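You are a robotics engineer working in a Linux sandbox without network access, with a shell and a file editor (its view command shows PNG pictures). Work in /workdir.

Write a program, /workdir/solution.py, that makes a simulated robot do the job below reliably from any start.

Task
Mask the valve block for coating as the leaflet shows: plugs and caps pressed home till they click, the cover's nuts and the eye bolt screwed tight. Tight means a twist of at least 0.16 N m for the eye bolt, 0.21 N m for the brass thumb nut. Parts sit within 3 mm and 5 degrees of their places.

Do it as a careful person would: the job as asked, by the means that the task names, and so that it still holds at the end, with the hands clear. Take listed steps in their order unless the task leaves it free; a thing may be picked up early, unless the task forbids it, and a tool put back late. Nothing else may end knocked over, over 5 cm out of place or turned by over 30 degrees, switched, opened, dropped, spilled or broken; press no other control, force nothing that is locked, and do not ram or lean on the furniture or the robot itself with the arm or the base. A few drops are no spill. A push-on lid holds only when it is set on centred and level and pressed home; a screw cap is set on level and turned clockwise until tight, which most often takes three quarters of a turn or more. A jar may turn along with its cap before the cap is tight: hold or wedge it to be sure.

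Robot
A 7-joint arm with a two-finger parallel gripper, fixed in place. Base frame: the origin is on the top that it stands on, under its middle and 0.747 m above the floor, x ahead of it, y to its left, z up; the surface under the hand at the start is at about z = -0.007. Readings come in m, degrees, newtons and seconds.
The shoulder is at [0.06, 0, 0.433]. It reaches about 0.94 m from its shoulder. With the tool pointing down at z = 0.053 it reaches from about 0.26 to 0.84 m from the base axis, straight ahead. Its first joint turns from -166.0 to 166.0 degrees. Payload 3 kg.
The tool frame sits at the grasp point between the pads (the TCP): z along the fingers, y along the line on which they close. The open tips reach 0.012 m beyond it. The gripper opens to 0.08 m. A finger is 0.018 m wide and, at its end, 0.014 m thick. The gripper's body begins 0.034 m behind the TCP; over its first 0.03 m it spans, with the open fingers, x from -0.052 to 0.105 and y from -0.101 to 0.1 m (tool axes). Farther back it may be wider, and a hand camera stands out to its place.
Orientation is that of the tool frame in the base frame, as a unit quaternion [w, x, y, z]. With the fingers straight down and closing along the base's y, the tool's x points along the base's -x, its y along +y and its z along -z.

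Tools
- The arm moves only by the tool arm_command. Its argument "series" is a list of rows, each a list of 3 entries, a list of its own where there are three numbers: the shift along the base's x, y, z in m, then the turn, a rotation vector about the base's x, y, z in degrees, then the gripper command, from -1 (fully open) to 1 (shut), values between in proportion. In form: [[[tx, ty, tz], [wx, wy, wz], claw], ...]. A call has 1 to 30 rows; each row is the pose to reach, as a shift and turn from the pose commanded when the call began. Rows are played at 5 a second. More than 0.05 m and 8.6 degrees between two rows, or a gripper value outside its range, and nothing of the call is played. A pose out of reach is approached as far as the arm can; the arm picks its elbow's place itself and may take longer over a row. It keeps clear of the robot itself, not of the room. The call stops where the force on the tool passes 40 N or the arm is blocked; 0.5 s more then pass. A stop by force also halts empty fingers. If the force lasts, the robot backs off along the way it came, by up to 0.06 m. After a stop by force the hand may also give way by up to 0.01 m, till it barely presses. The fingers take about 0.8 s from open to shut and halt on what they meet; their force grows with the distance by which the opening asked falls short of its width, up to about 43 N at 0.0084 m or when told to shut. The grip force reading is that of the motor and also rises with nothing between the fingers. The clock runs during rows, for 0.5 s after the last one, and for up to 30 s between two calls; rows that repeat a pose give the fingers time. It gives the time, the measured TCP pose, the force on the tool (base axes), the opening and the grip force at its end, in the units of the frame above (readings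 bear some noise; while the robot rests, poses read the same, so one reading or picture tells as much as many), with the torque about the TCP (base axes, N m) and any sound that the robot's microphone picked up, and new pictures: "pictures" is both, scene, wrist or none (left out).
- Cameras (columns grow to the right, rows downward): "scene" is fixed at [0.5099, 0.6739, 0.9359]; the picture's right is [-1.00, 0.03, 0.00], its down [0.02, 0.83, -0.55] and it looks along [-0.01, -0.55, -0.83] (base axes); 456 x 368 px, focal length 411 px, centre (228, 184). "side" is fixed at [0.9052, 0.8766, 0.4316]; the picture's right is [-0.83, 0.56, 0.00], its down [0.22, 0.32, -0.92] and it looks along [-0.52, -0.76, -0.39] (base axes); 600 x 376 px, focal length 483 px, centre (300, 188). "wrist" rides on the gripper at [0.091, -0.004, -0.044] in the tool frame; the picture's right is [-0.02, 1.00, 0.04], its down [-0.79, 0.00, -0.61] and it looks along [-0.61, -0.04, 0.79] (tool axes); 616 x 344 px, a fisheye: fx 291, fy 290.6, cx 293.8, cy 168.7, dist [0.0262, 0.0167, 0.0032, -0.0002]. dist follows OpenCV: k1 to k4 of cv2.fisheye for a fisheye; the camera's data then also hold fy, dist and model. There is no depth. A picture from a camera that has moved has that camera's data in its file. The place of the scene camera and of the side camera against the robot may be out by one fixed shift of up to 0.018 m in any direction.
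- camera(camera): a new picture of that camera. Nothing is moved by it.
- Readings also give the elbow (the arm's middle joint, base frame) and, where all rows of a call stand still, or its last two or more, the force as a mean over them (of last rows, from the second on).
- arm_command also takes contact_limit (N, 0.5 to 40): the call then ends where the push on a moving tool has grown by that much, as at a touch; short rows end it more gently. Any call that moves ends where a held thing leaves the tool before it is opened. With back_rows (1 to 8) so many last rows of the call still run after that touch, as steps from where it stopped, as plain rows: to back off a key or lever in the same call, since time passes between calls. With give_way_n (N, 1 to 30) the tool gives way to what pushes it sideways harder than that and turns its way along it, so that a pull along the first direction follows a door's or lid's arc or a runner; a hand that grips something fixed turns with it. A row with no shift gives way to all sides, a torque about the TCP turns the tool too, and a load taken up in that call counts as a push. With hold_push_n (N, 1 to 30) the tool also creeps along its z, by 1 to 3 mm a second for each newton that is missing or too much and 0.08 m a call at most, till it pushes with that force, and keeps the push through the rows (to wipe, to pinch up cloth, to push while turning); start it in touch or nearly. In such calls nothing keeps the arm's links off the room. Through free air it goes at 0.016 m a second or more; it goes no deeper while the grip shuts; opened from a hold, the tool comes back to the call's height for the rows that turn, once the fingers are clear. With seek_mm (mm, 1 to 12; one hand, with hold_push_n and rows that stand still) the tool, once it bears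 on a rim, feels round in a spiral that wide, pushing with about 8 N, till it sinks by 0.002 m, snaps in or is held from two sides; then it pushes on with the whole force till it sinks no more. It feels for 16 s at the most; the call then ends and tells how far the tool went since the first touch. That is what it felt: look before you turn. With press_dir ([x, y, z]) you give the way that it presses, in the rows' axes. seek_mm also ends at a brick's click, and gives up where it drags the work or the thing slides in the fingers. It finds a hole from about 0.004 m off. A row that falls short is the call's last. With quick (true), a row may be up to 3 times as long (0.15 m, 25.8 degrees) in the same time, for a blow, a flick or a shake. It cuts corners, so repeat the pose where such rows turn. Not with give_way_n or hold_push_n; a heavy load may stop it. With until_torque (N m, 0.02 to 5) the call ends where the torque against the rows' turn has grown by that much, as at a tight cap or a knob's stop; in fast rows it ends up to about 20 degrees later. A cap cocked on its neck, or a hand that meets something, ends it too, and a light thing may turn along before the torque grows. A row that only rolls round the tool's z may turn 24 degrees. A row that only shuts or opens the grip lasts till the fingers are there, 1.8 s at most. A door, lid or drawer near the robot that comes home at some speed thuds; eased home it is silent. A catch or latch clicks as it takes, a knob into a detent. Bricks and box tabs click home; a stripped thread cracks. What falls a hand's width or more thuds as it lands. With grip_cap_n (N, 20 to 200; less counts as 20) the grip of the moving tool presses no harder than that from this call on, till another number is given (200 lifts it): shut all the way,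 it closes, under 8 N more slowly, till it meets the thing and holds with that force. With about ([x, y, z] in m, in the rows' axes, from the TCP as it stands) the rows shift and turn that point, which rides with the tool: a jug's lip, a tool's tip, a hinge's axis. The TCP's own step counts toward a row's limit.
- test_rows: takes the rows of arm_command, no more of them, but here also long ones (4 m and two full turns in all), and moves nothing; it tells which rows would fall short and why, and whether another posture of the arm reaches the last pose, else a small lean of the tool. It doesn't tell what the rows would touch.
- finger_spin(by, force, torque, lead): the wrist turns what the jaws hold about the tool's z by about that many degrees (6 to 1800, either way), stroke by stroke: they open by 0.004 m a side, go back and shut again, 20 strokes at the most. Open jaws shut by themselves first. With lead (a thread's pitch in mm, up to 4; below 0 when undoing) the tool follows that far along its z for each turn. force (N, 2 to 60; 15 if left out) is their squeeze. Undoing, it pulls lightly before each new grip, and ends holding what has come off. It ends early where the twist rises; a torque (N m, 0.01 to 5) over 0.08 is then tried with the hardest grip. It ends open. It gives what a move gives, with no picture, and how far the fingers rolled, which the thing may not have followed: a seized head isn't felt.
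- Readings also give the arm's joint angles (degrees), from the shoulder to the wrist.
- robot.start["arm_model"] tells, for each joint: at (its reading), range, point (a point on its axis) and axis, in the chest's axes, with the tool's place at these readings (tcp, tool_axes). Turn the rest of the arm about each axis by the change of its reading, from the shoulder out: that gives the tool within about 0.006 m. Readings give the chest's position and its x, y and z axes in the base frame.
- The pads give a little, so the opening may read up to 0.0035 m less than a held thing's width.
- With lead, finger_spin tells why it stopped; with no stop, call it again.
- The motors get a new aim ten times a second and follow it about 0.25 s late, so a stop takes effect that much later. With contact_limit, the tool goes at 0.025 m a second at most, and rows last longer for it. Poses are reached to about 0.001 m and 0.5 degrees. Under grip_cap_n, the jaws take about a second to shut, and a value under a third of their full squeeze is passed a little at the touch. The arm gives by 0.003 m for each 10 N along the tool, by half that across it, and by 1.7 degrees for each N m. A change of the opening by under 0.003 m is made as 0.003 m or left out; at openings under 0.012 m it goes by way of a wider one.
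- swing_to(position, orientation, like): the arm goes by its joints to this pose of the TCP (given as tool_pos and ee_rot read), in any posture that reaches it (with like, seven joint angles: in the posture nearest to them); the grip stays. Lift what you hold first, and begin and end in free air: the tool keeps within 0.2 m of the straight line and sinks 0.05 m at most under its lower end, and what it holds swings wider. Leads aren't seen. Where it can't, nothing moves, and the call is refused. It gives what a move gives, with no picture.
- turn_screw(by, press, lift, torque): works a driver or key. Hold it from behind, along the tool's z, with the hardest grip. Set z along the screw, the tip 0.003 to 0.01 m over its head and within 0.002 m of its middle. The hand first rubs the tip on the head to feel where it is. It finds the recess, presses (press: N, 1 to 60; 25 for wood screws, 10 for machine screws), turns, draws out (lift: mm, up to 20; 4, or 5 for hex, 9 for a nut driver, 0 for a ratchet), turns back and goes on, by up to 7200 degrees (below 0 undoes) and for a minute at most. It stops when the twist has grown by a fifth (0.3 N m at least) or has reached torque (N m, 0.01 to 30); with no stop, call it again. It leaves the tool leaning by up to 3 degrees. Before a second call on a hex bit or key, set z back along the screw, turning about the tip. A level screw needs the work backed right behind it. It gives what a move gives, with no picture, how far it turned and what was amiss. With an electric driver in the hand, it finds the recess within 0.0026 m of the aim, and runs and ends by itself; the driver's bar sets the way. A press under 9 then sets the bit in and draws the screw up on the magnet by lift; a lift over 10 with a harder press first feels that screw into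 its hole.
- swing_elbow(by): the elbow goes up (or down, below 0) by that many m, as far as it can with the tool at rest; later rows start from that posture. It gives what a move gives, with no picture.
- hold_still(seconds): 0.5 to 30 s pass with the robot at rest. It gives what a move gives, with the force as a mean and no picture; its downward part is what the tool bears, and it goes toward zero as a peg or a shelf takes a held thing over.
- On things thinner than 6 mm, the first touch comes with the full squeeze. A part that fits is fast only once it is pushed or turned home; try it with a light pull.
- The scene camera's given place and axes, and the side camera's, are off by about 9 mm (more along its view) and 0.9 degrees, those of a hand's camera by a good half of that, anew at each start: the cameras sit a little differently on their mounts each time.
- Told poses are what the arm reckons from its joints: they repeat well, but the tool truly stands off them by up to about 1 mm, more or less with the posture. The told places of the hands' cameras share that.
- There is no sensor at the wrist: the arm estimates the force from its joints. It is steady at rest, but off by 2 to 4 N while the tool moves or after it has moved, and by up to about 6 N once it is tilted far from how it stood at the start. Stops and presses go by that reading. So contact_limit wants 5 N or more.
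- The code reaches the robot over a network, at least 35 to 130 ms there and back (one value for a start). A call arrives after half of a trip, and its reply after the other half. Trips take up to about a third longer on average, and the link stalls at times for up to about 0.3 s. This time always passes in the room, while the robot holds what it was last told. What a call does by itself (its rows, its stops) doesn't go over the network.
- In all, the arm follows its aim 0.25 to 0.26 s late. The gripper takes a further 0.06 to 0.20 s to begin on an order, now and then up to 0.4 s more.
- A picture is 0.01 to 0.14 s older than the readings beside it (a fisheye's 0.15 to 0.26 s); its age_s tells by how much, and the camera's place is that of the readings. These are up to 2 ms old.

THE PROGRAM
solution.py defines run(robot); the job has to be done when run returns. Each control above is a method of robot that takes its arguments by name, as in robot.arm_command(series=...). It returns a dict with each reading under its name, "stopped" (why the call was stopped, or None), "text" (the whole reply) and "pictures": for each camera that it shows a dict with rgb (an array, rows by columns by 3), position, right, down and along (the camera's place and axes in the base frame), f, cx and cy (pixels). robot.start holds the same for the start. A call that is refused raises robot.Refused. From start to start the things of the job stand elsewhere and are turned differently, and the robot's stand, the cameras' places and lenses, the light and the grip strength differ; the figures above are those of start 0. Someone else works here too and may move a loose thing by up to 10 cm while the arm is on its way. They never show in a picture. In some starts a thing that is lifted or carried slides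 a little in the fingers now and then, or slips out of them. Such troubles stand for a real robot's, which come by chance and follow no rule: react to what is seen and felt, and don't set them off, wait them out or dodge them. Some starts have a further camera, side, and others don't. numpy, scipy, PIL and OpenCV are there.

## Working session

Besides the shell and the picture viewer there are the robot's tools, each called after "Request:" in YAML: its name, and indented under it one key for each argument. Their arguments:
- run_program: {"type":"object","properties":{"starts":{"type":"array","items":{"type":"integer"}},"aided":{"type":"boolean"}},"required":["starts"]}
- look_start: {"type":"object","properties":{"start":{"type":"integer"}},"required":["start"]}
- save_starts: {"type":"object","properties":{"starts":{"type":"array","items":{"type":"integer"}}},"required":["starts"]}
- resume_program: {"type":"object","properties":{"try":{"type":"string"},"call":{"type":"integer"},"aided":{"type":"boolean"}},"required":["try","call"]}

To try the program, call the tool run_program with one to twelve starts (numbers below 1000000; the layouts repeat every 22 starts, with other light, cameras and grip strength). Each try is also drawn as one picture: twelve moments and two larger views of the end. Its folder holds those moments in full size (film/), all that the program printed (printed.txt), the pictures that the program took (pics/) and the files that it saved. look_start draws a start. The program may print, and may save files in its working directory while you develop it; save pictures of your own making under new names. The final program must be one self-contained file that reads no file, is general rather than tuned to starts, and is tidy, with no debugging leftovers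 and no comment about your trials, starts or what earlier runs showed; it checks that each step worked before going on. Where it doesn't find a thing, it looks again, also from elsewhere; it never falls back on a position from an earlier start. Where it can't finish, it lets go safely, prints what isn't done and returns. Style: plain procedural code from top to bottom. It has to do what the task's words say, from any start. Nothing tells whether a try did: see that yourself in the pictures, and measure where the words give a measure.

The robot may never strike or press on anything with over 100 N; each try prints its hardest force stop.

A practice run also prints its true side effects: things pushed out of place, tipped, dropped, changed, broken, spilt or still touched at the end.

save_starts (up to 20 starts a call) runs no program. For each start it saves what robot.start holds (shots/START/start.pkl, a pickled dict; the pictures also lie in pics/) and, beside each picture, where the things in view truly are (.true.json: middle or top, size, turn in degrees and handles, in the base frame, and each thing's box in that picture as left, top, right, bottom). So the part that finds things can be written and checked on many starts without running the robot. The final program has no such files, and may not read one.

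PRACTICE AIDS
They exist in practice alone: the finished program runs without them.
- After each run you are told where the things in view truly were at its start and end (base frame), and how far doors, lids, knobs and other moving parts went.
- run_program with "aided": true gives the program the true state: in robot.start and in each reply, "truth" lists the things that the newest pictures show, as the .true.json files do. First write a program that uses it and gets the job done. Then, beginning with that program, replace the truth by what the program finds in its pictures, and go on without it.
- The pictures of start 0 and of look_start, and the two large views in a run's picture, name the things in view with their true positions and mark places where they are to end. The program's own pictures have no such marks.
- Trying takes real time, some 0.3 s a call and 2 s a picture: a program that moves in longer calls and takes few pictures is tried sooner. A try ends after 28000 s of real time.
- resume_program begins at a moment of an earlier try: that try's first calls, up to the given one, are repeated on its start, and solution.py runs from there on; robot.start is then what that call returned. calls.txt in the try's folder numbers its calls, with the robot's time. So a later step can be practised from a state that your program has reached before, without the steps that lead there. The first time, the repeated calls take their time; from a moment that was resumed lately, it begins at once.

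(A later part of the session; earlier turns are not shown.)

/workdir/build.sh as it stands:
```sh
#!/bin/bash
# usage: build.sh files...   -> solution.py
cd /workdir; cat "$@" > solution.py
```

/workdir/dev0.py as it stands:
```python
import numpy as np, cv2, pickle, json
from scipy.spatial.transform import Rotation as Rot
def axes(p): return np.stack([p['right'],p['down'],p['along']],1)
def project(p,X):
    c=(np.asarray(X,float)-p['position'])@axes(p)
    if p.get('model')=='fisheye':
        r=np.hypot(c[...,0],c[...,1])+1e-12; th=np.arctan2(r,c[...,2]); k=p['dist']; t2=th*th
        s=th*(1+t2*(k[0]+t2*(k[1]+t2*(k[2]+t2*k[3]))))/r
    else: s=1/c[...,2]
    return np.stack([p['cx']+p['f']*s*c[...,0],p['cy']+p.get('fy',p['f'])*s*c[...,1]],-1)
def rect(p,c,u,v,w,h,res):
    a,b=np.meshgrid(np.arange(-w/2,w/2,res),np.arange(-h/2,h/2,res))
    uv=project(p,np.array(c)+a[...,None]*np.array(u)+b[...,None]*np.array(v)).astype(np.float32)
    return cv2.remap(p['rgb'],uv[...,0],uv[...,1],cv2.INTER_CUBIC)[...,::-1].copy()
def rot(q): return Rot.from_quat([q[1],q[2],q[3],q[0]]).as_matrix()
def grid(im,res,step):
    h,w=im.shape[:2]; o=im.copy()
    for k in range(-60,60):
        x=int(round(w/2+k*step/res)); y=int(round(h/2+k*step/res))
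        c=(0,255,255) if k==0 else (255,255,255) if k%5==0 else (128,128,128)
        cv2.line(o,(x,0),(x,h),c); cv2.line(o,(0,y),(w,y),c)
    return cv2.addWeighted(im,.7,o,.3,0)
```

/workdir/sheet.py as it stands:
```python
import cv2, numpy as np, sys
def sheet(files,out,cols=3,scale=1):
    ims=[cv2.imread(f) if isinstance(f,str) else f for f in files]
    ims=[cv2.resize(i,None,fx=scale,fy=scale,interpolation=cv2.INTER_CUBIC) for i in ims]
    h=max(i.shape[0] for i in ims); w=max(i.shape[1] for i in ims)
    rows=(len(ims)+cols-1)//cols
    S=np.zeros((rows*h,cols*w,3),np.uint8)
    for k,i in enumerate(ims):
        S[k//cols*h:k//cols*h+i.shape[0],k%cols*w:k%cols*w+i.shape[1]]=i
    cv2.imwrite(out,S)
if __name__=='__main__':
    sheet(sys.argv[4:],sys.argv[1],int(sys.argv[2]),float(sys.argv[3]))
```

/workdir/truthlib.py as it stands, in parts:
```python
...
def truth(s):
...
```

View /workdir/v/a.png

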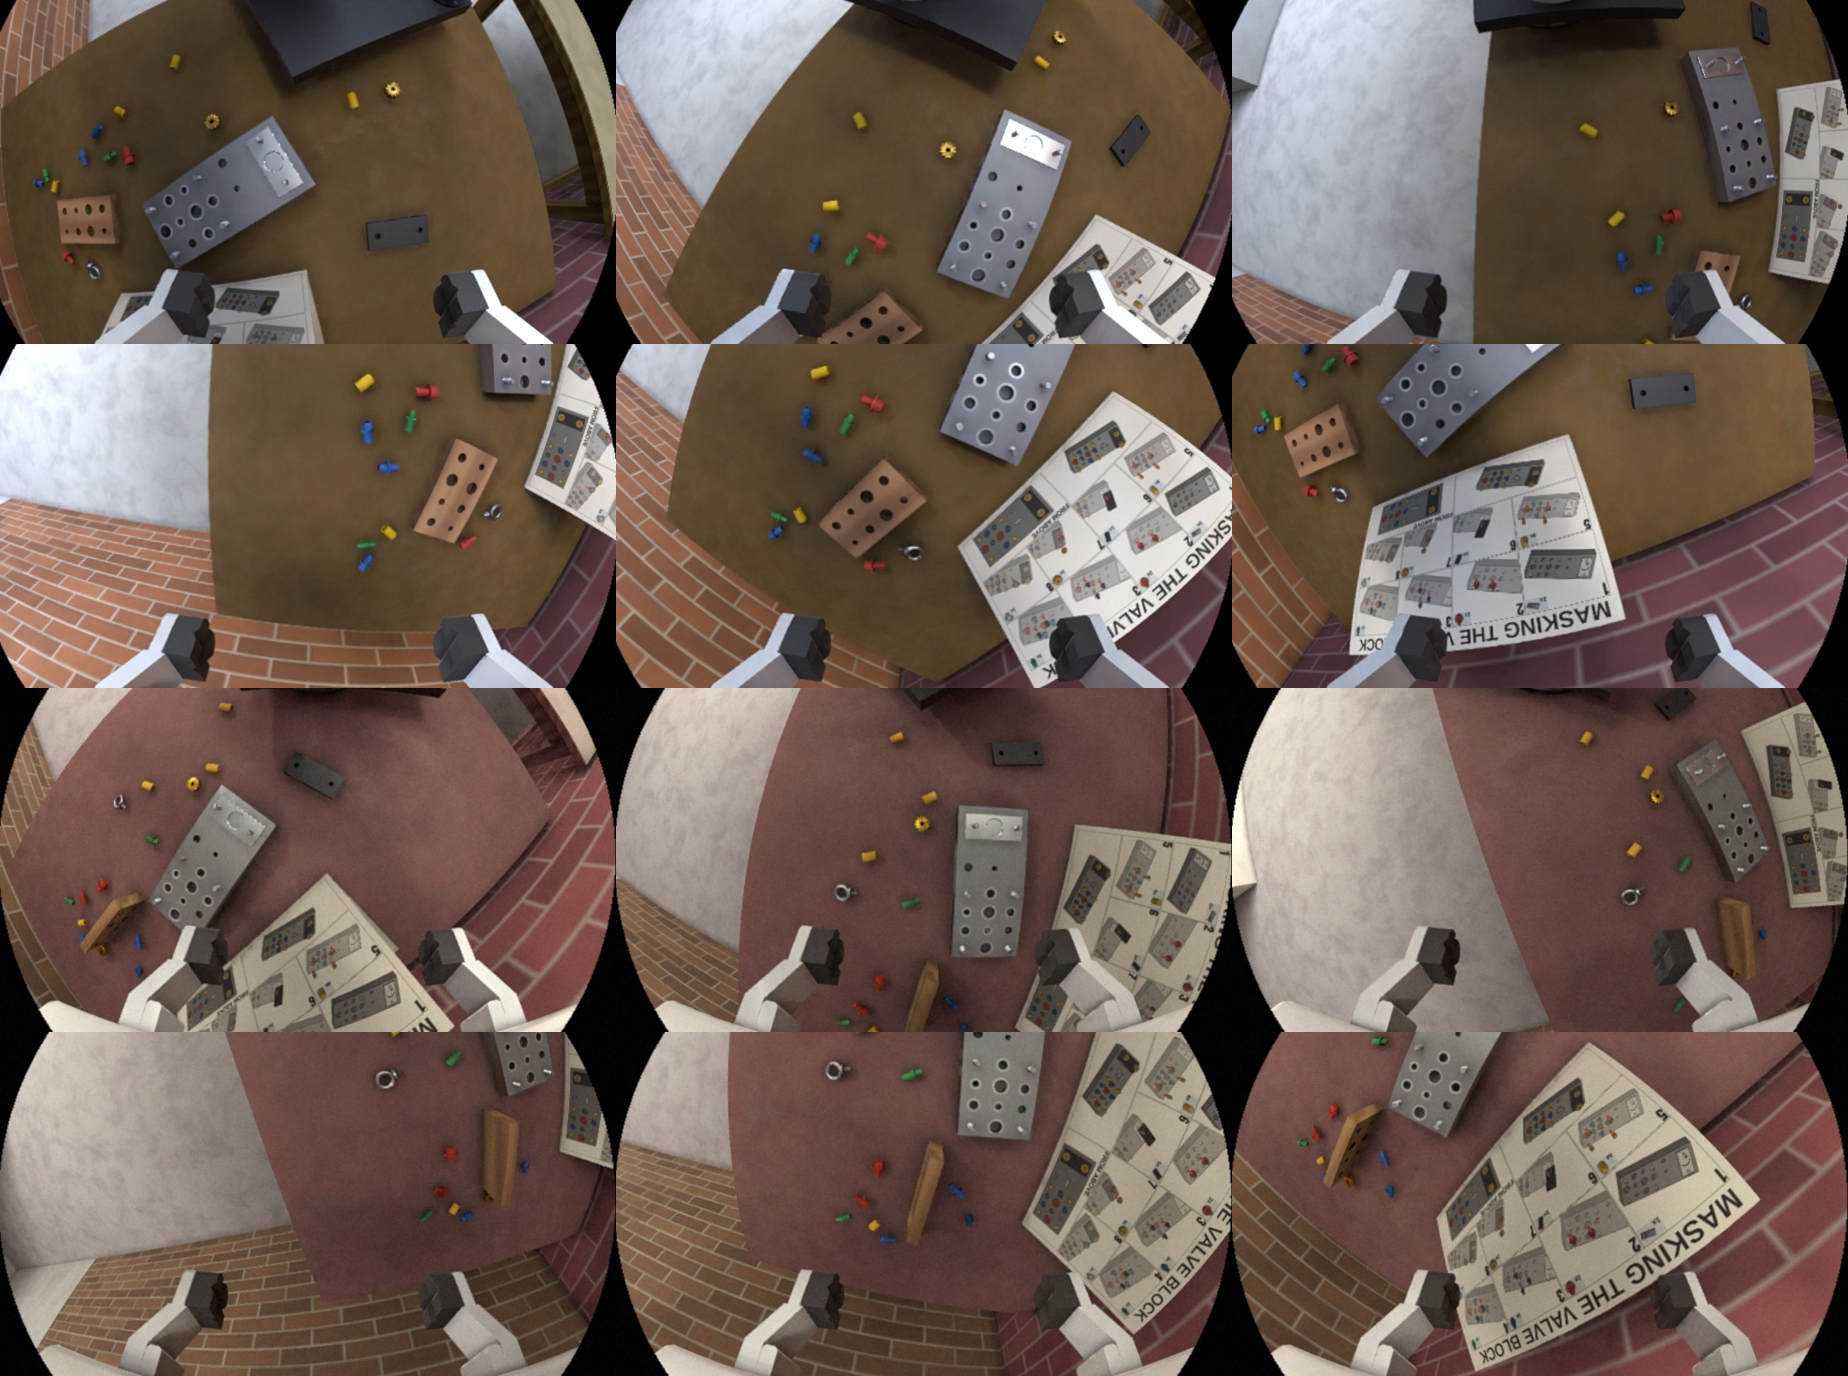

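Request:
run_program:
  starts: [0,3,4,5,6,7,8,9,10,11]

```text
start 0: the program ran to its end; ended at 23 s after 21 calls; force stops 0; side effects: none; picture: runs/006_start0/film.png
truly, at the start (base frame, m): flange cover middle [0.372, 0.278, -0.001], turned -148.0 degrees; red masking plug middle [0.263, 0.058, 0.006], turned -105.0 degrees; red masking plug middle [0.301, 0.184, 0.006], turned -90.0 degrees; blue masking plug middle [0.396, -0.001, 0.002], turned -71.0 degrees; blue masking plug middle [0.535, -0.034, 0.002], turned 147.0 degrees; blue masking plug middle [0.257, -0.032, 0.002], turned 137.0 degrees; green masking plug middle [0.401, -0.2, 0.001], turned -160.0 degrees; green masking plug middle [0.237, -0.189, 0.0], turned -33.0 degrees; yellow stud cap middle [0.352, -0.276, 0.001], turned -134.0 degrees; yellow stud cap middle [0.814, 0.333, 0.001], turned 55.0 degrees; yellow stud cap middle [0.497, 0.243, 0.001], turned 54.0 degrees; yellow stud cap middle [0.478, 0.362, 0.001], turned 35.0 degrees; brass thumb nut middle [0.381, 0.076, 0.002], turned 30.0 degrees; brass thumb nut middle [0.197, -0.25, 0.002], turned 51.0 degrees; eye bolt middle [0.473, -0.091, 0.001], turned 8.0 degrees; valve block middle [0.551, 0.147, 0.027], turned -120.0 degrees
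truly, at the end (base frame, m): flange cover middle [0.372, 0.278, -0.001], turned -148.0 degrees; red masking plug middle [0.263, 0.058, 0.006], turned -105.0 degrees; red masking plug middle [0.301, 0.184, 0.006], turned -90.0 degrees; blue masking plug middle [0.396, -0.001, 0.002], turned -71.0 degrees; blue masking plug middle [0.535, -0.034, 0.002], turned 147.0 degrees; blue masking plug middle [0.257, -0.032, 0.002], turned 137.0 degrees; green masking plug middle [0.401, -0.2, 0.001], turned -160.0 degrees; green masking plug middle [0.237, -0.189, 0.0], turned -33.0 degrees; yellow stud cap middle [0.352, -0.276, 0.001], turned -134.0 degrees; yellow stud cap middle [0.814, 0.333, 0.001], turned 55.0 degrees; yellow stud cap middle [0.497, 0.243, 0.001], turned 54.0 degrees; yellow stud cap middle [0.478, 0.362, 0.001], turned 35.0 degrees; brass thumb nut middle [0.381, 0.076, 0.002], turned 30.0 degrees; brass thumb nut middle [0.197, -0.25, 0.002], turned 51.0 degrees; eye bolt middle [0.473, -0.091, 0.001], turned 8.0 degrees

start 3: the program ran to its end; ended at 29 s after 21 calls; force stops 0; side effects: none; picture: runs/006_start3/film.png
truly, at the start (base frame, m): flange cover middle [0.413, 0.329, -0.001], turned 84.0 degrees; red masking plug middle [0.46, -0.387, 0.006], turned 141.0 degrees; red masking plug middle [0.271, -0.367, 0.006], turned -123.0 degrees; blue masking plug middle [0.139, -0.274, 0.002], turned 171.0 degrees; blue masking plug middle [0.221, -0.43, 0.002], turned -111.0 degrees; blue masking plug middle [0.407, -0.335, 0.002], turned -15.0 degrees; green masking plug middle [0.408, -0.536, 0.0], turned 161.0 degrees; green masking plug middle [0.27, -0.105, 0.0], turned 143.0 degrees; yellow stud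 cap middle [0.329, 0.104, 0.0], turned -122.0 degrees; yellow stud cap middle [0.224, 0.115, 0.0], turned -152.0 degrees; yellow stud cap middle [0.478, -0.44, 0.0], turned -135.0 degrees; yellow stud cap middle [0.161, -0.08, 0.0], turned 29.0 degrees; brass thumb nut middle [0.226, -0.254, 0.001], turned -119.0 degrees; brass thumb nut middle [0.174, -0.119, 0.001], turned -131.0 degrees; eye bolt middle [0.25, -0.53, 0.0], turned -72.0 degrees; plug holder middle [0.339, -0.364, 0.004], turned -88.0 degrees
truly, at the end (base frame, m): flange cover middle [0.413, 0.329, -0.001], turned 84.0 degrees; red masking plug middle [0.46, -0.387, 0.006], turned 141.0 degrees; red masking plug middle [0.271, -0.367, 0.006], turned -123.0 degrees; blue masking plug middle [0.139, -0.274, 0.002], turned 171.0 degrees; blue masking plug middle [0.221, -0.43, 0.002], turned -111.0 degrees; blue masking plug middle [0.407, -0.335, 0.002], turned -15.0 degrees; green masking plug middle [0.408, -0.536, 0.0], turned 161.0 degrees; green masking plug middle [0.27, -0.105, 0.0], turned 143.0 degrees; yellow stud cap middle [0.329, 0.104, 0.0], turned -122.0 degrees; yellow stud cap middle [0.224, 0.115, 0.0], turned -152.0 degrees; yellow stud cap middle [0.478, -0.44, 0.0], turned -135.0 degrees; yellow stud cap middle [0.161, -0.08, 0.0], turned 29.0 degrees; brass thumb nut middle [0.226, -0.254, 0.001], turned -119.0 degrees; brass thumb nut middle [0.174, -0.119, 0.001], turned -131.0 degrees; eye bolt middle [0.25, -0.53, 0.0], turned -72.0 degrees

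start 4: the program ran to its end; ended at 22 s after 21 calls; force stops 0; side effects: none; picture: runs/006_start4/film.png
truly, at the start (base frame, m): flange cover middle [0.151, 0.466, 0.002], turned -60.0 degrees; red masking plug middle [0.652, -0.117, 0.008], turned -24.0 degrees; red masking plug middle [0.494, -0.146, 0.008], turned 116.0 degrees; blue masking plug middle [0.36, -0.079, 0.005], turned -43.0 degrees; blue masking plug middle [0.703, 0.034, 0.005], turned 93.0 degrees; blue masking plug middle [0.578, -0.072, 0.005], turned -93.0 degrees; green masking plug middle [0.596, 0.122, 0.003], turned 16.0 degrees; green masking plug middle [0.23, 0.144, 0.003], turned -128.0 degrees; yellow stud cap middle [0.232, 0.068, 0.003], turned 152.0 degrees; yellow stud cap middle [0.715, -0.127, 0.003], turned 2.0 degrees; yellow stud cap middle [0.291, 0.051, 0.003], turned -61.0 degrees; yellow stud cap middle [0.155, 0.222, 0.003], turned 37.0 degrees; brass thumb nut middle [0.071, 0.325, 0.004], turned 79.0 degrees; brass thumb nut middle [0.594, -0.13, 0.004], turned -92.0 degrees; eye bolt middle [0.385, -0.003, 0.003], turned -163.0 degrees; leaflet middle [0.542, 0.358, 0.122], turned -31.0 degrees
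truly, at the end (base frame, m): flange cover middle [0.151, 0.466, 0.002], turned -60.0 degrees; red masking plug middle [0.652, -0.117, 0.008], turned -24.0 degrees; red masking plug middle [0.494, -0.146, 0.008], turned 116.0 degrees; blue masking plug middle [0.36, -0.079, 0.005], turned -43.0 degrees; blue masking plug middle [0.703, 0.034, 0.005], turned 93.0 degrees; blue masking plug middle [0.578, -0.072, 0.005], turned -93.0 degrees; green masking plug middle [0.596, 0.122, 0.003], turned 16.0 degrees; green masking plug middle [0.23, 0.144, 0.003], turned -128.0 degrees; yellow stud cap middle [0.232, 0.068, 0.003], turned 152.0 degrees; yellow stud cap middle [0.715, -0.127, 0.003], turned 2.0 degrees; yellow stud cap middle [0.291, 0.051, 0.003], turned -61.0 degrees; yellow stud cap middle [0.155, 0.222, 0.003], turned 37.0 degrees; brass thumb nut middle [0.071, 0.325, 0.004], turned 79.0 degrees; brass thumb nut middle [0.594, -0.13, 0.004], turned -92.0 degrees; eye bolt middle [0.385, -0.003, 0.003], turned -163.0 degrees

start 5: the program ran to its end; ended at 23 s after 21 calls; force stops 0; side effects: none; picture: runs/006_start5/film.png
truly, at the start (base frame, m): flange cover middle [0.13, 0.399, 0.001], turned -35.0 degrees; red masking plug middle [0.41, -0.144, 0.007], turned 58.0 degrees; red masking plug middle [0.333, -0.098, 0.007], turned 123.0 degrees; blue masking plug middle [0.371, -0.222, 0.003], turned 153.0 degrees; blue masking plug middle [0.648, -0.11, 0.003], turned 111.0 degrees; blue masking plug middle [0.56, -0.089, 0.003], turned -23.0 degrees; green masking plug middle [0.7, -0.266, 0.002], turned -148.0 degrees; green masking plug middle [0.261, -0.016, 0.002], turned -132.0 degrees; yellow stud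 cap middle [0.369, -0.078, 0.002], turned 110.0 degrees; yellow stud cap middle [0.27, 0.053, 0.002], turned 135.0 degrees; yellow stud cap middle [0.255, 0.114, 0.002], turned 27.0 degrees; yellow stud cap middle [0.483, -0.201, 0.002], turned -66.0 degrees; brass thumb nut middle [0.353, 0.299, 0.003], turned 42.0 degrees; brass thumb nut middle [0.359, -0.348, 0.003], turned -94.0 degrees; eye bolt middle [0.678, -0.326, 0.002], turned 173.0 degrees; plug holder middle [0.573, -0.262, 0.039], turned -86.0 degrees
truly, at the end (base frame, m): flange cover middle [0.13, 0.399, 0.001], turned -35.0 degrees; red masking plug middle [0.41, -0.144, 0.007], turned 58.0 degrees; red masking plug middle [0.333, -0.098, 0.007], turned 123.0 degrees; blue masking plug middle [0.371, -0.222, 0.003], turned 153.0 degrees; blue masking plug middle [0.648, -0.11, 0.003], turned 111.0 degrees; blue masking plug middle [0.56, -0.089, 0.003], turned -23.0 degrees; green masking plug middle [0.7, -0.266, 0.002], turned -148.0 degrees; green masking plug middle [0.261, -0.016, 0.002], turned -132.0 degrees; yellow stud cap middle [0.369, -0.078, 0.002], turned 110.0 degrees; yellow stud cap middle [0.27, 0.053, 0.002], turned 135.0 degrees; yellow stud cap middle [0.255, 0.114, 0.002], turned 27.0 degrees; yellow stud cap middle [0.483, -0.201, 0.002], turned -66.0 degrees; brass thumb nut middle [0.353, 0.299, 0.003], turned 42.0 degrees; brass thumb nut middle [0.359, -0.348, 0.003], turned -94.0 degrees; eye bolt middle [0.678, -0.326, 0.002], turned 173.0 degrees; leaflet middle [0.582, 0.202, 0.12], turned -49.0 degrees

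start 6: the program ran to its end; ended at 24 s after 21 calls; force stops 0; side effects: none; picture: runs/006_start6/film.png
truly, at the start (base frame, m): flange cover middle [0.25, 0.398, 0.004], turned 4.0 degrees; red masking plug middle [0.63, -0.409, 0.01], turned -100.0 degrees; red masking plug middle [0.841, -0.267, 0.01], turned -37.0 degrees; blue masking plug middle [0.455, -0.256, 0.007], turned 173.0 degrees; blue masking plug middle [0.684, -0.296, 0.007], turned 132.0 degrees; blue masking plug middle [0.591, -0.336, 0.007], turned -123.0 degrees; green masking plug middle [0.751, -0.122, 0.005], turned -30.0 degrees; green masking plug middle [0.599, -0.248, 0.005], turned 107.0 degrees; yellow stud cap middle [0.714, -0.394, 0.005], turned 57.0 degrees; yellow stud cap middle [0.413, -0.133, 0.005], turned 8.0 degrees; yellow stud cap middle [0.407, -0.079, 0.005], turned 83.0 degrees; yellow stud cap middle [0.47, -0.179, 0.005], turned -90.0 degrees; brass thumb nut middle [0.347, -0.042, 0.006], turned -80.0 degrees; brass thumb nut middle [0.868, -0.181, 0.006], turned -81.0 degrees; eye bolt middle [0.755, -0.354, 0.005], turned -93.0 degrees; leaflet middle [0.651, 0.212, 0.122], turned -45.0 degrees
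truly, at the end (base frame, m): flange cover middle [0.25, 0.398, 0.004], turned 4.0 degrees; red masking plug middle [0.63, -0.409, 0.01], turned -100.0 degrees; red masking plug middle [0.841, -0.267, 0.01], turned -37.0 degrees; blue masking plug middle [0.455, -0.256, 0.007], turned 173.0 degrees; blue masking plug middle [0.684, -0.296, 0.007], turned 132.0 degrees; blue masking plug middle [0.591, -0.336, 0.007], turned -123.0 degrees; green masking plug middle [0.751, -0.122, 0.005], turned -30.0 degrees; green masking plug middle [0.599, -0.248, 0.005], turned 107.0 degrees; yellow stud cap middle [0.714, -0.394, 0.005], turned 57.0 degrees; yellow stud cap middle [0.413, -0.133, 0.005], turned 8.0 degrees; yellow stud cap middle [0.407, -0.079, 0.005], turned 83.0 degrees; yellow stud cap middle [0.47, -0.179, 0.005], turned -90.0 degrees; brass thumb nut middle [0.347, -0.042, 0.006], turned -80.0 degrees; brass thumb nut middle [0.868, -0.181, 0.006], turned -81.0 degrees; eye bolt middle [0.755, -0.354, 0.005], turned -93.0 degrees

start 7: the program ran to its end; ended at 26 s after 21 calls; force stops 0; side effects: none; picture: runs/006_start7/film.png
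truly, at the start (base frame, m): flange cover middle [0.14, 0.353, 0.003], turned -157.0 degrees; red masking plug middle [0.696, 0.142, 0.009], turned -110.0 degrees; red masking plug middle [0.809, 0.262, 0.009], turned -145.0 degrees; blue masking plug middle [0.555, 0.342, 0.006], turned 120.0 degrees; blue masking plug middle [0.756, 0.315, 0.006], turned -108.0 degrees; blue masking plug middle [0.579, 0.22, 0.006], turned -76.0 degrees; green masking plug middle [0.749, 0.373, 0.004], turned 82.0 degrees; green masking plug middle [0.468, 0.242, 0.004], turned -17.0 degrees; yellow stud cap middle [0.311, 0.231, 0.005], turned -89.0 degrees; yellow stud cap middle [0.358, 0.098, 0.005], turned -91.0 degrees; yellow stud cap middle [0.655, 0.437, 0.005], turned 45.0 degrees; yellow stud cap middle [0.383, 0.248, 0.005], turned -59.0 degrees; brass thumb nut middle [0.433, 0.176, 0.006], turned 82.0 degrees; brass thumb nut middle [0.189, 0.179, 0.006], turned -71.0 degrees; eye bolt middle [0.618, 0.156, 0.005], turned -178.0 degrees; valve block middle [0.378, 0.382, 0.03], turned -14.0 degrees
truly, at the end (base frame, m): flange cover middle [0.14, 0.353, 0.003], turned -157.0 degrees; red masking plug middle [0.696, 0.142, 0.009], turned -110.0 degrees; red masking plug middle [0.809, 0.262, 0.009], turned -145.0 degrees; blue masking plug middle [0.555, 0.342, 0.006], turned 120.0 degrees; blue masking plug middle [0.756, 0.315, 0.006], turned -108.0 degrees; blue masking plug middle [0.579, 0.22, 0.006], turned -76.0 degrees; green masking plug middle [0.749, 0.373, 0.004], turned 82.0 degrees; green masking plug middle [0.468, 0.242, 0.004], turned -17.0 degrees; yellow stud cap middle [0.311, 0.231, 0.005], turned -89.0 degrees; yellow stud cap middle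 [0.358, 0.098, 0.005], turned -91.0 degrees; yellow stud cap middle [0.655, 0.437, 0.005], turned 45.0 degrees; yellow stud cap middle [0.383, 0.248, 0.005], turned -59.0 degrees; brass thumb nut middle [0.433, 0.176, 0.006], turned 82.0 degrees; brass thumb nut middle [0.189, 0.179, 0.006], turned -71.0 degrees; eye bolt middle [0.618, 0.156, 0.005], turned -178.0 degrees

start 8: the program ran to its end; ended at 22 s after 21 calls; force stops 0; side effects: none; picture: runs/006_start8/film.png
truly, at the start (base frame, m): flange cover middle [0.03, 0.369, -0.002], turned -22.0 degrees; red masking plug middle [0.644, 0.083, 0.004], turned -4.0 degrees; red masking plug middle [0.58, -0.013, 0.004], turned 91.0 degrees; blue masking plug middle [0.735, 0.094, 0.0], turned -77.0 degrees; blue masking plug middle [0.795, 0.098, 0.0], turned -79.0 degrees; blue masking plug middle [0.776, 0.195, 0.0], turned 136.0 degrees; green masking plug middle [0.49, 0.082, -0.001], turned -58.0 degrees; green masking plug middle [0.356, 0.374, -0.001], turned -34.0 degrees; yellow stud cap middle [0.267, 0.133, -0.001], turned -128.0 degrees; yellow stud cap middle [0.421, 0.043, -0.001], turned 69.0 degrees; yellow stud cap middle [0.159, 0.201, -0.001], turned 153.0 degrees; yellow stud cap middle [0.263, 0.022, -0.001], turned 165.0 degrees; brass thumb nut middle [0.389, 0.014, 0.0], turned 143.0 degrees; brass thumb nut middle [0.421, 0.156, 0.0], turned -178.0 degrees; eye bolt middle [0.778, 0.039, -0.001], turned -64.0 degrees; valve block middle [0.387, 0.264, 0.024], turned -15.0 degrees
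truly, at the end (base frame, m): flange cover middle [0.03, 0.369, -0.002], turned -22.0 degrees; red masking plug middle [0.644, 0.083, 0.004], turned -4.0 degrees; red masking plug middle [0.58, -0.013, 0.004], turned 91.0 degrees; blue masking plug middle [0.735, 0.094, 0.0], turned -77.0 degrees; blue masking plug middle [0.795, 0.098, 0.0], turned -79.0 degrees; blue masking plug middle [0.776, 0.195, 0.0], turned 136.0 degrees; green masking plug middle [0.49, 0.082, -0.001], turned -58.0 degrees; green masking plug middle [0.356, 0.374, -0.001], turned -34.0 degrees; yellow stud cap middle [0.267, 0.133, -0.001], turned -128.0 degrees; yellow stud cap middle [0.421, 0.043, -0.001], turned 69.0 degrees; yellow stud cap middle [0.159, 0.201, -0.001], turned 153.0 degrees; yellow stud cap middle [0.263, 0.022, -0.001], turned 165.0 degrees; brass thumb nut middle [0.389, 0.014, 0.0], turned 143.0 degrees; brass thumb nut middle [0.421, 0.156, 0.0], turned -178.0 degrees; eye bolt middle [0.778, 0.039, -0.001], turned -64.0 degrees

start 9: the program ran to its end; ended at 24 s after 21 calls; force stops 0; side effects: none; picture: runs/006_start9/film.png
truly, at the start (base frame, m): flange cover middle [0.031, 0.327, 0.003], turned -58.0 degrees; red masking plug middle [0.351, 0.025, 0.009], turned 173.0 degrees; red masking plug middle [0.829, 0.062, 0.009], turned -55.0 degrees; blue masking plug middle [0.731, -0.007, 0.006], turned -92.0 degrees; blue masking plug middle [0.643, 0.242, 0.006], turned -43.0 degrees; blue masking plug middle [0.54, 0.022, 0.006], turned 58.0 degrees; green masking plug middle [0.641, -0.022, 0.004], turned -152.0 degrees; green masking plug middle [0.478, 0.091, 0.004], turned 141.0 degrees; yellow stud cap middle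 [0.27, 0.087, 0.004], turned -136.0 degrees; yellow stud cap middle [0.199, 0.199, 0.004], turned 88.0 degrees; yellow stud cap middle [0.553, -0.082, 0.004], turned -48.0 degrees; yellow stud cap middle [0.198, 0.299, 0.004], turned 22.0 degrees; brass thumb nut middle [0.85, 0.218, 0.005], turned -16.0 degrees; brass thumb nut middle [0.788, 0.027, 0.005], turned 41.0 degrees; eye bolt middle [0.609, 0.103, 0.004], turned -143.0 degrees
truly, at the end (base frame, m): flange cover middle [0.031, 0.327, 0.003], turned -58.0 degrees; red masking plug middle [0.351, 0.025, 0.009], turned 173.0 degrees; red masking plug middle [0.829, 0.062, 0.009], turned -55.0 degrees; blue masking plug middle [0.731, -0.007, 0.006], turned -92.0 degrees; blue masking plug middle [0.643, 0.242, 0.006], turned -43.0 degrees; blue masking plug middle [0.54, 0.022, 0.006], turned 58.0 degrees; green masking plug middle [0.641, -0.022, 0.004], turned -152.0 degrees; green masking plug middle [0.478, 0.091, 0.004], turned 141.0 degrees; yellow stud cap middle [0.27, 0.087, 0.004], turned -136.0 degrees; yellow stud cap middle [0.199, 0.199, 0.004], turned 88.0 degrees; yellow stud cap middle [0.553, -0.082, 0.004], turned -48.0 degrees; yellow stud cap middle [0.198, 0.299, 0.004], turned 22.0 degrees; brass thumb nut middle [0.85, 0.218, 0.005], turned -16.0 degrees; brass thumb nut middle [0.788, 0.027, 0.005], turned 41.0 degrees; eye bolt middle [0.609, 0.103, 0.004], turned -143.0 degrees

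start 10: the program ran to its end; ended at 22 s after 21 calls; force stops 0; side effects: none; picture: runs/006_start10/film.png
truly, at the start (base frame, m): flange cover middle [0.269, 0.604, 0.0], turned 22.0 degrees; red masking plug middle [0.32, -0.104, 0.006], turned 14.0 degrees; red masking plug middle [0.171, 0.131, 0.006], turned 147.0 degrees; blue masking plug middle [0.42, -0.032, 0.003], turned 96.0 degrees; blue masking plug middle [0.232, 0.314, 0.003], turned 73.0 degrees; blue masking plug middle [0.236, -0.104, 0.003], turned 29.0 degrees; green masking plug middle [0.188, 0.329, 0.001], turned -129.0 degrees; green masking plug middle [0.223, -0.032, 0.001], turned 27.0 degrees; yellow stud cap middle [0.252, 0.171, 0.001], turned -164.0 degrees; yellow stud cap middle [0.249, 0.414, 0.001], turned 166.0 degrees; yellow stud cap middle [0.484, 0.54, 0.001], turned 175.0 degrees; yellow stud cap middle [0.176, 0.198, 0.001], turned 82.0 degrees; brass thumb nut middle [0.561, 0.591, 0.002], turned -155.0 degrees; brass thumb nut middle [0.163, -0.036, 0.002], turned -92.0 degrees; eye bolt middle [0.448, 0.057, 0.001], turned 166.0 degrees; leaflet middle [0.674, 0.287, 0.117], turned -108.0 degrees
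truly, at the end (base frame, m): flange cover middle [0.269, 0.604, 0.0], turned 22.0 degrees; red masking plug middle [0.32, -0.104, 0.006], turned 14.0 degrees; red masking plug middle [0.171, 0.131, 0.006], turned 147.0 degrees; blue masking plug middle [0.42, -0.032, 0.003], turned 96.0 degrees; blue masking plug middle [0.232, 0.314, 0.003], turned 73.0 degrees; blue masking plug middle [0.236, -0.104, 0.003], turned 29.0 degrees; green masking plug middle [0.188, 0.329, 0.001], turned -129.0 degrees; green masking plug middle [0.223, -0.032, 0.001], turned 27.0 degrees; yellow stud cap middle [0.252, 0.171, 0.001], turned -164.0 degrees; yellow stud cap middle [0.249, 0.414, 0.001], turned 166.0 degrees; yellow stud cap middle [0.484, 0.54, 0.001], turned 175.0 degrees; yellow stud cap middle [0.176, 0.198, 0.001], turned 82.0 degrees; brass thumb nut middle [0.561, 0.591, 0.002], turned -155.0 degrees; brass thumb nut middle [0.163, -0.036, 0.002], turned -92.0 degrees; eye bolt middle [0.448, 0.057, 0.001], turned 166.0 degrees

start 11: the program ran to its end; ended at 22 s after 21 calls; force stops 0; side effects: none; picture: runs/006_start11/film.png
truly, at the start (base frame, m): flange cover middle [-0.006, 0.559, 0.002], turned -80.0 degrees; red masking plug middle [0.495, 0.121, 0.008], turned -167.0 degrees; red masking plug middle [0.407, 0.068, 0.008], turned -111.0 degrees; blue masking plug middle [0.808, 0.205, 0.005], turned 39.0 degrees; blue masking plug middle [0.604, 0.21, 0.005], turned 26.0 degrees; blue masking plug middle [0.848, 0.018, 0.005], turned -44.0 degrees; green masking plug middle [0.66, 0.222, 0.003], turned 77.0 degrees; green masking plug middle [0.595, -0.011, 0.003], turned -34.0 degrees; yellow stud cap middle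 [0.847, 0.178, 0.004], turned 147.0 degrees; yellow stud cap middle [0.359, 0.117, 0.004], turned 0.0 degrees; yellow stud cap middle [0.414, 0.322, 0.004], turned -17.0 degrees; yellow stud cap middle [0.731, 0.338, 0.004], turned 9.0 degrees; brass thumb nut middle [0.596, 0.057, 0.005], turned 127.0 degrees; brass thumb nut middle [0.206, 0.279, 0.005], turned 19.0 degrees; eye bolt middle [0.74, -0.042, 0.004], turned 122.0 degrees; leaflet middle [0.498, 0.541, 0.125], turned -11.0 degrees
truly, at the end (base frame, m): flange cover middle [-0.006, 0.559, 0.002], turned -80.0 degrees; red masking plug middle [0.495, 0.121, 0.008], turned -167.0 degrees; red masking plug middle [0.407, 0.068, 0.008], turned -111.0 degrees; blue masking plug middle [0.808, 0.205, 0.005], turned 39.0 degrees; blue masking plug middle [0.604, 0.21, 0.005], turned 26.0 degrees; blue masking plug middle [0.848, 0.018, 0.005], turned -44.0 degrees; green masking plug middle [0.66, 0.222, 0.003], turned 77.0 degrees; green masking plug middle [0.595, -0.011, 0.003], turned -34.0 degrees; yellow stud cap middle [0.847, 0.178, 0.004], turned 147.0 degrees; yellow stud cap middle [0.359, 0.117, 0.004], turned 0.0 degrees; yellow stud cap middle [0.414, 0.322, 0.004], turned -17.0 degrees; yellow stud cap middle [0.731, 0.338, 0.004], turned 9.0 degrees; brass thumb nut middle [0.596, 0.057, 0.005], turned 127.0 degrees; brass thumb nut middle [0.206, 0.279, 0.005], turned 19.0 degrees; eye bolt middle [0.74, -0.042, 0.004], turned 122.0 degrees
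```

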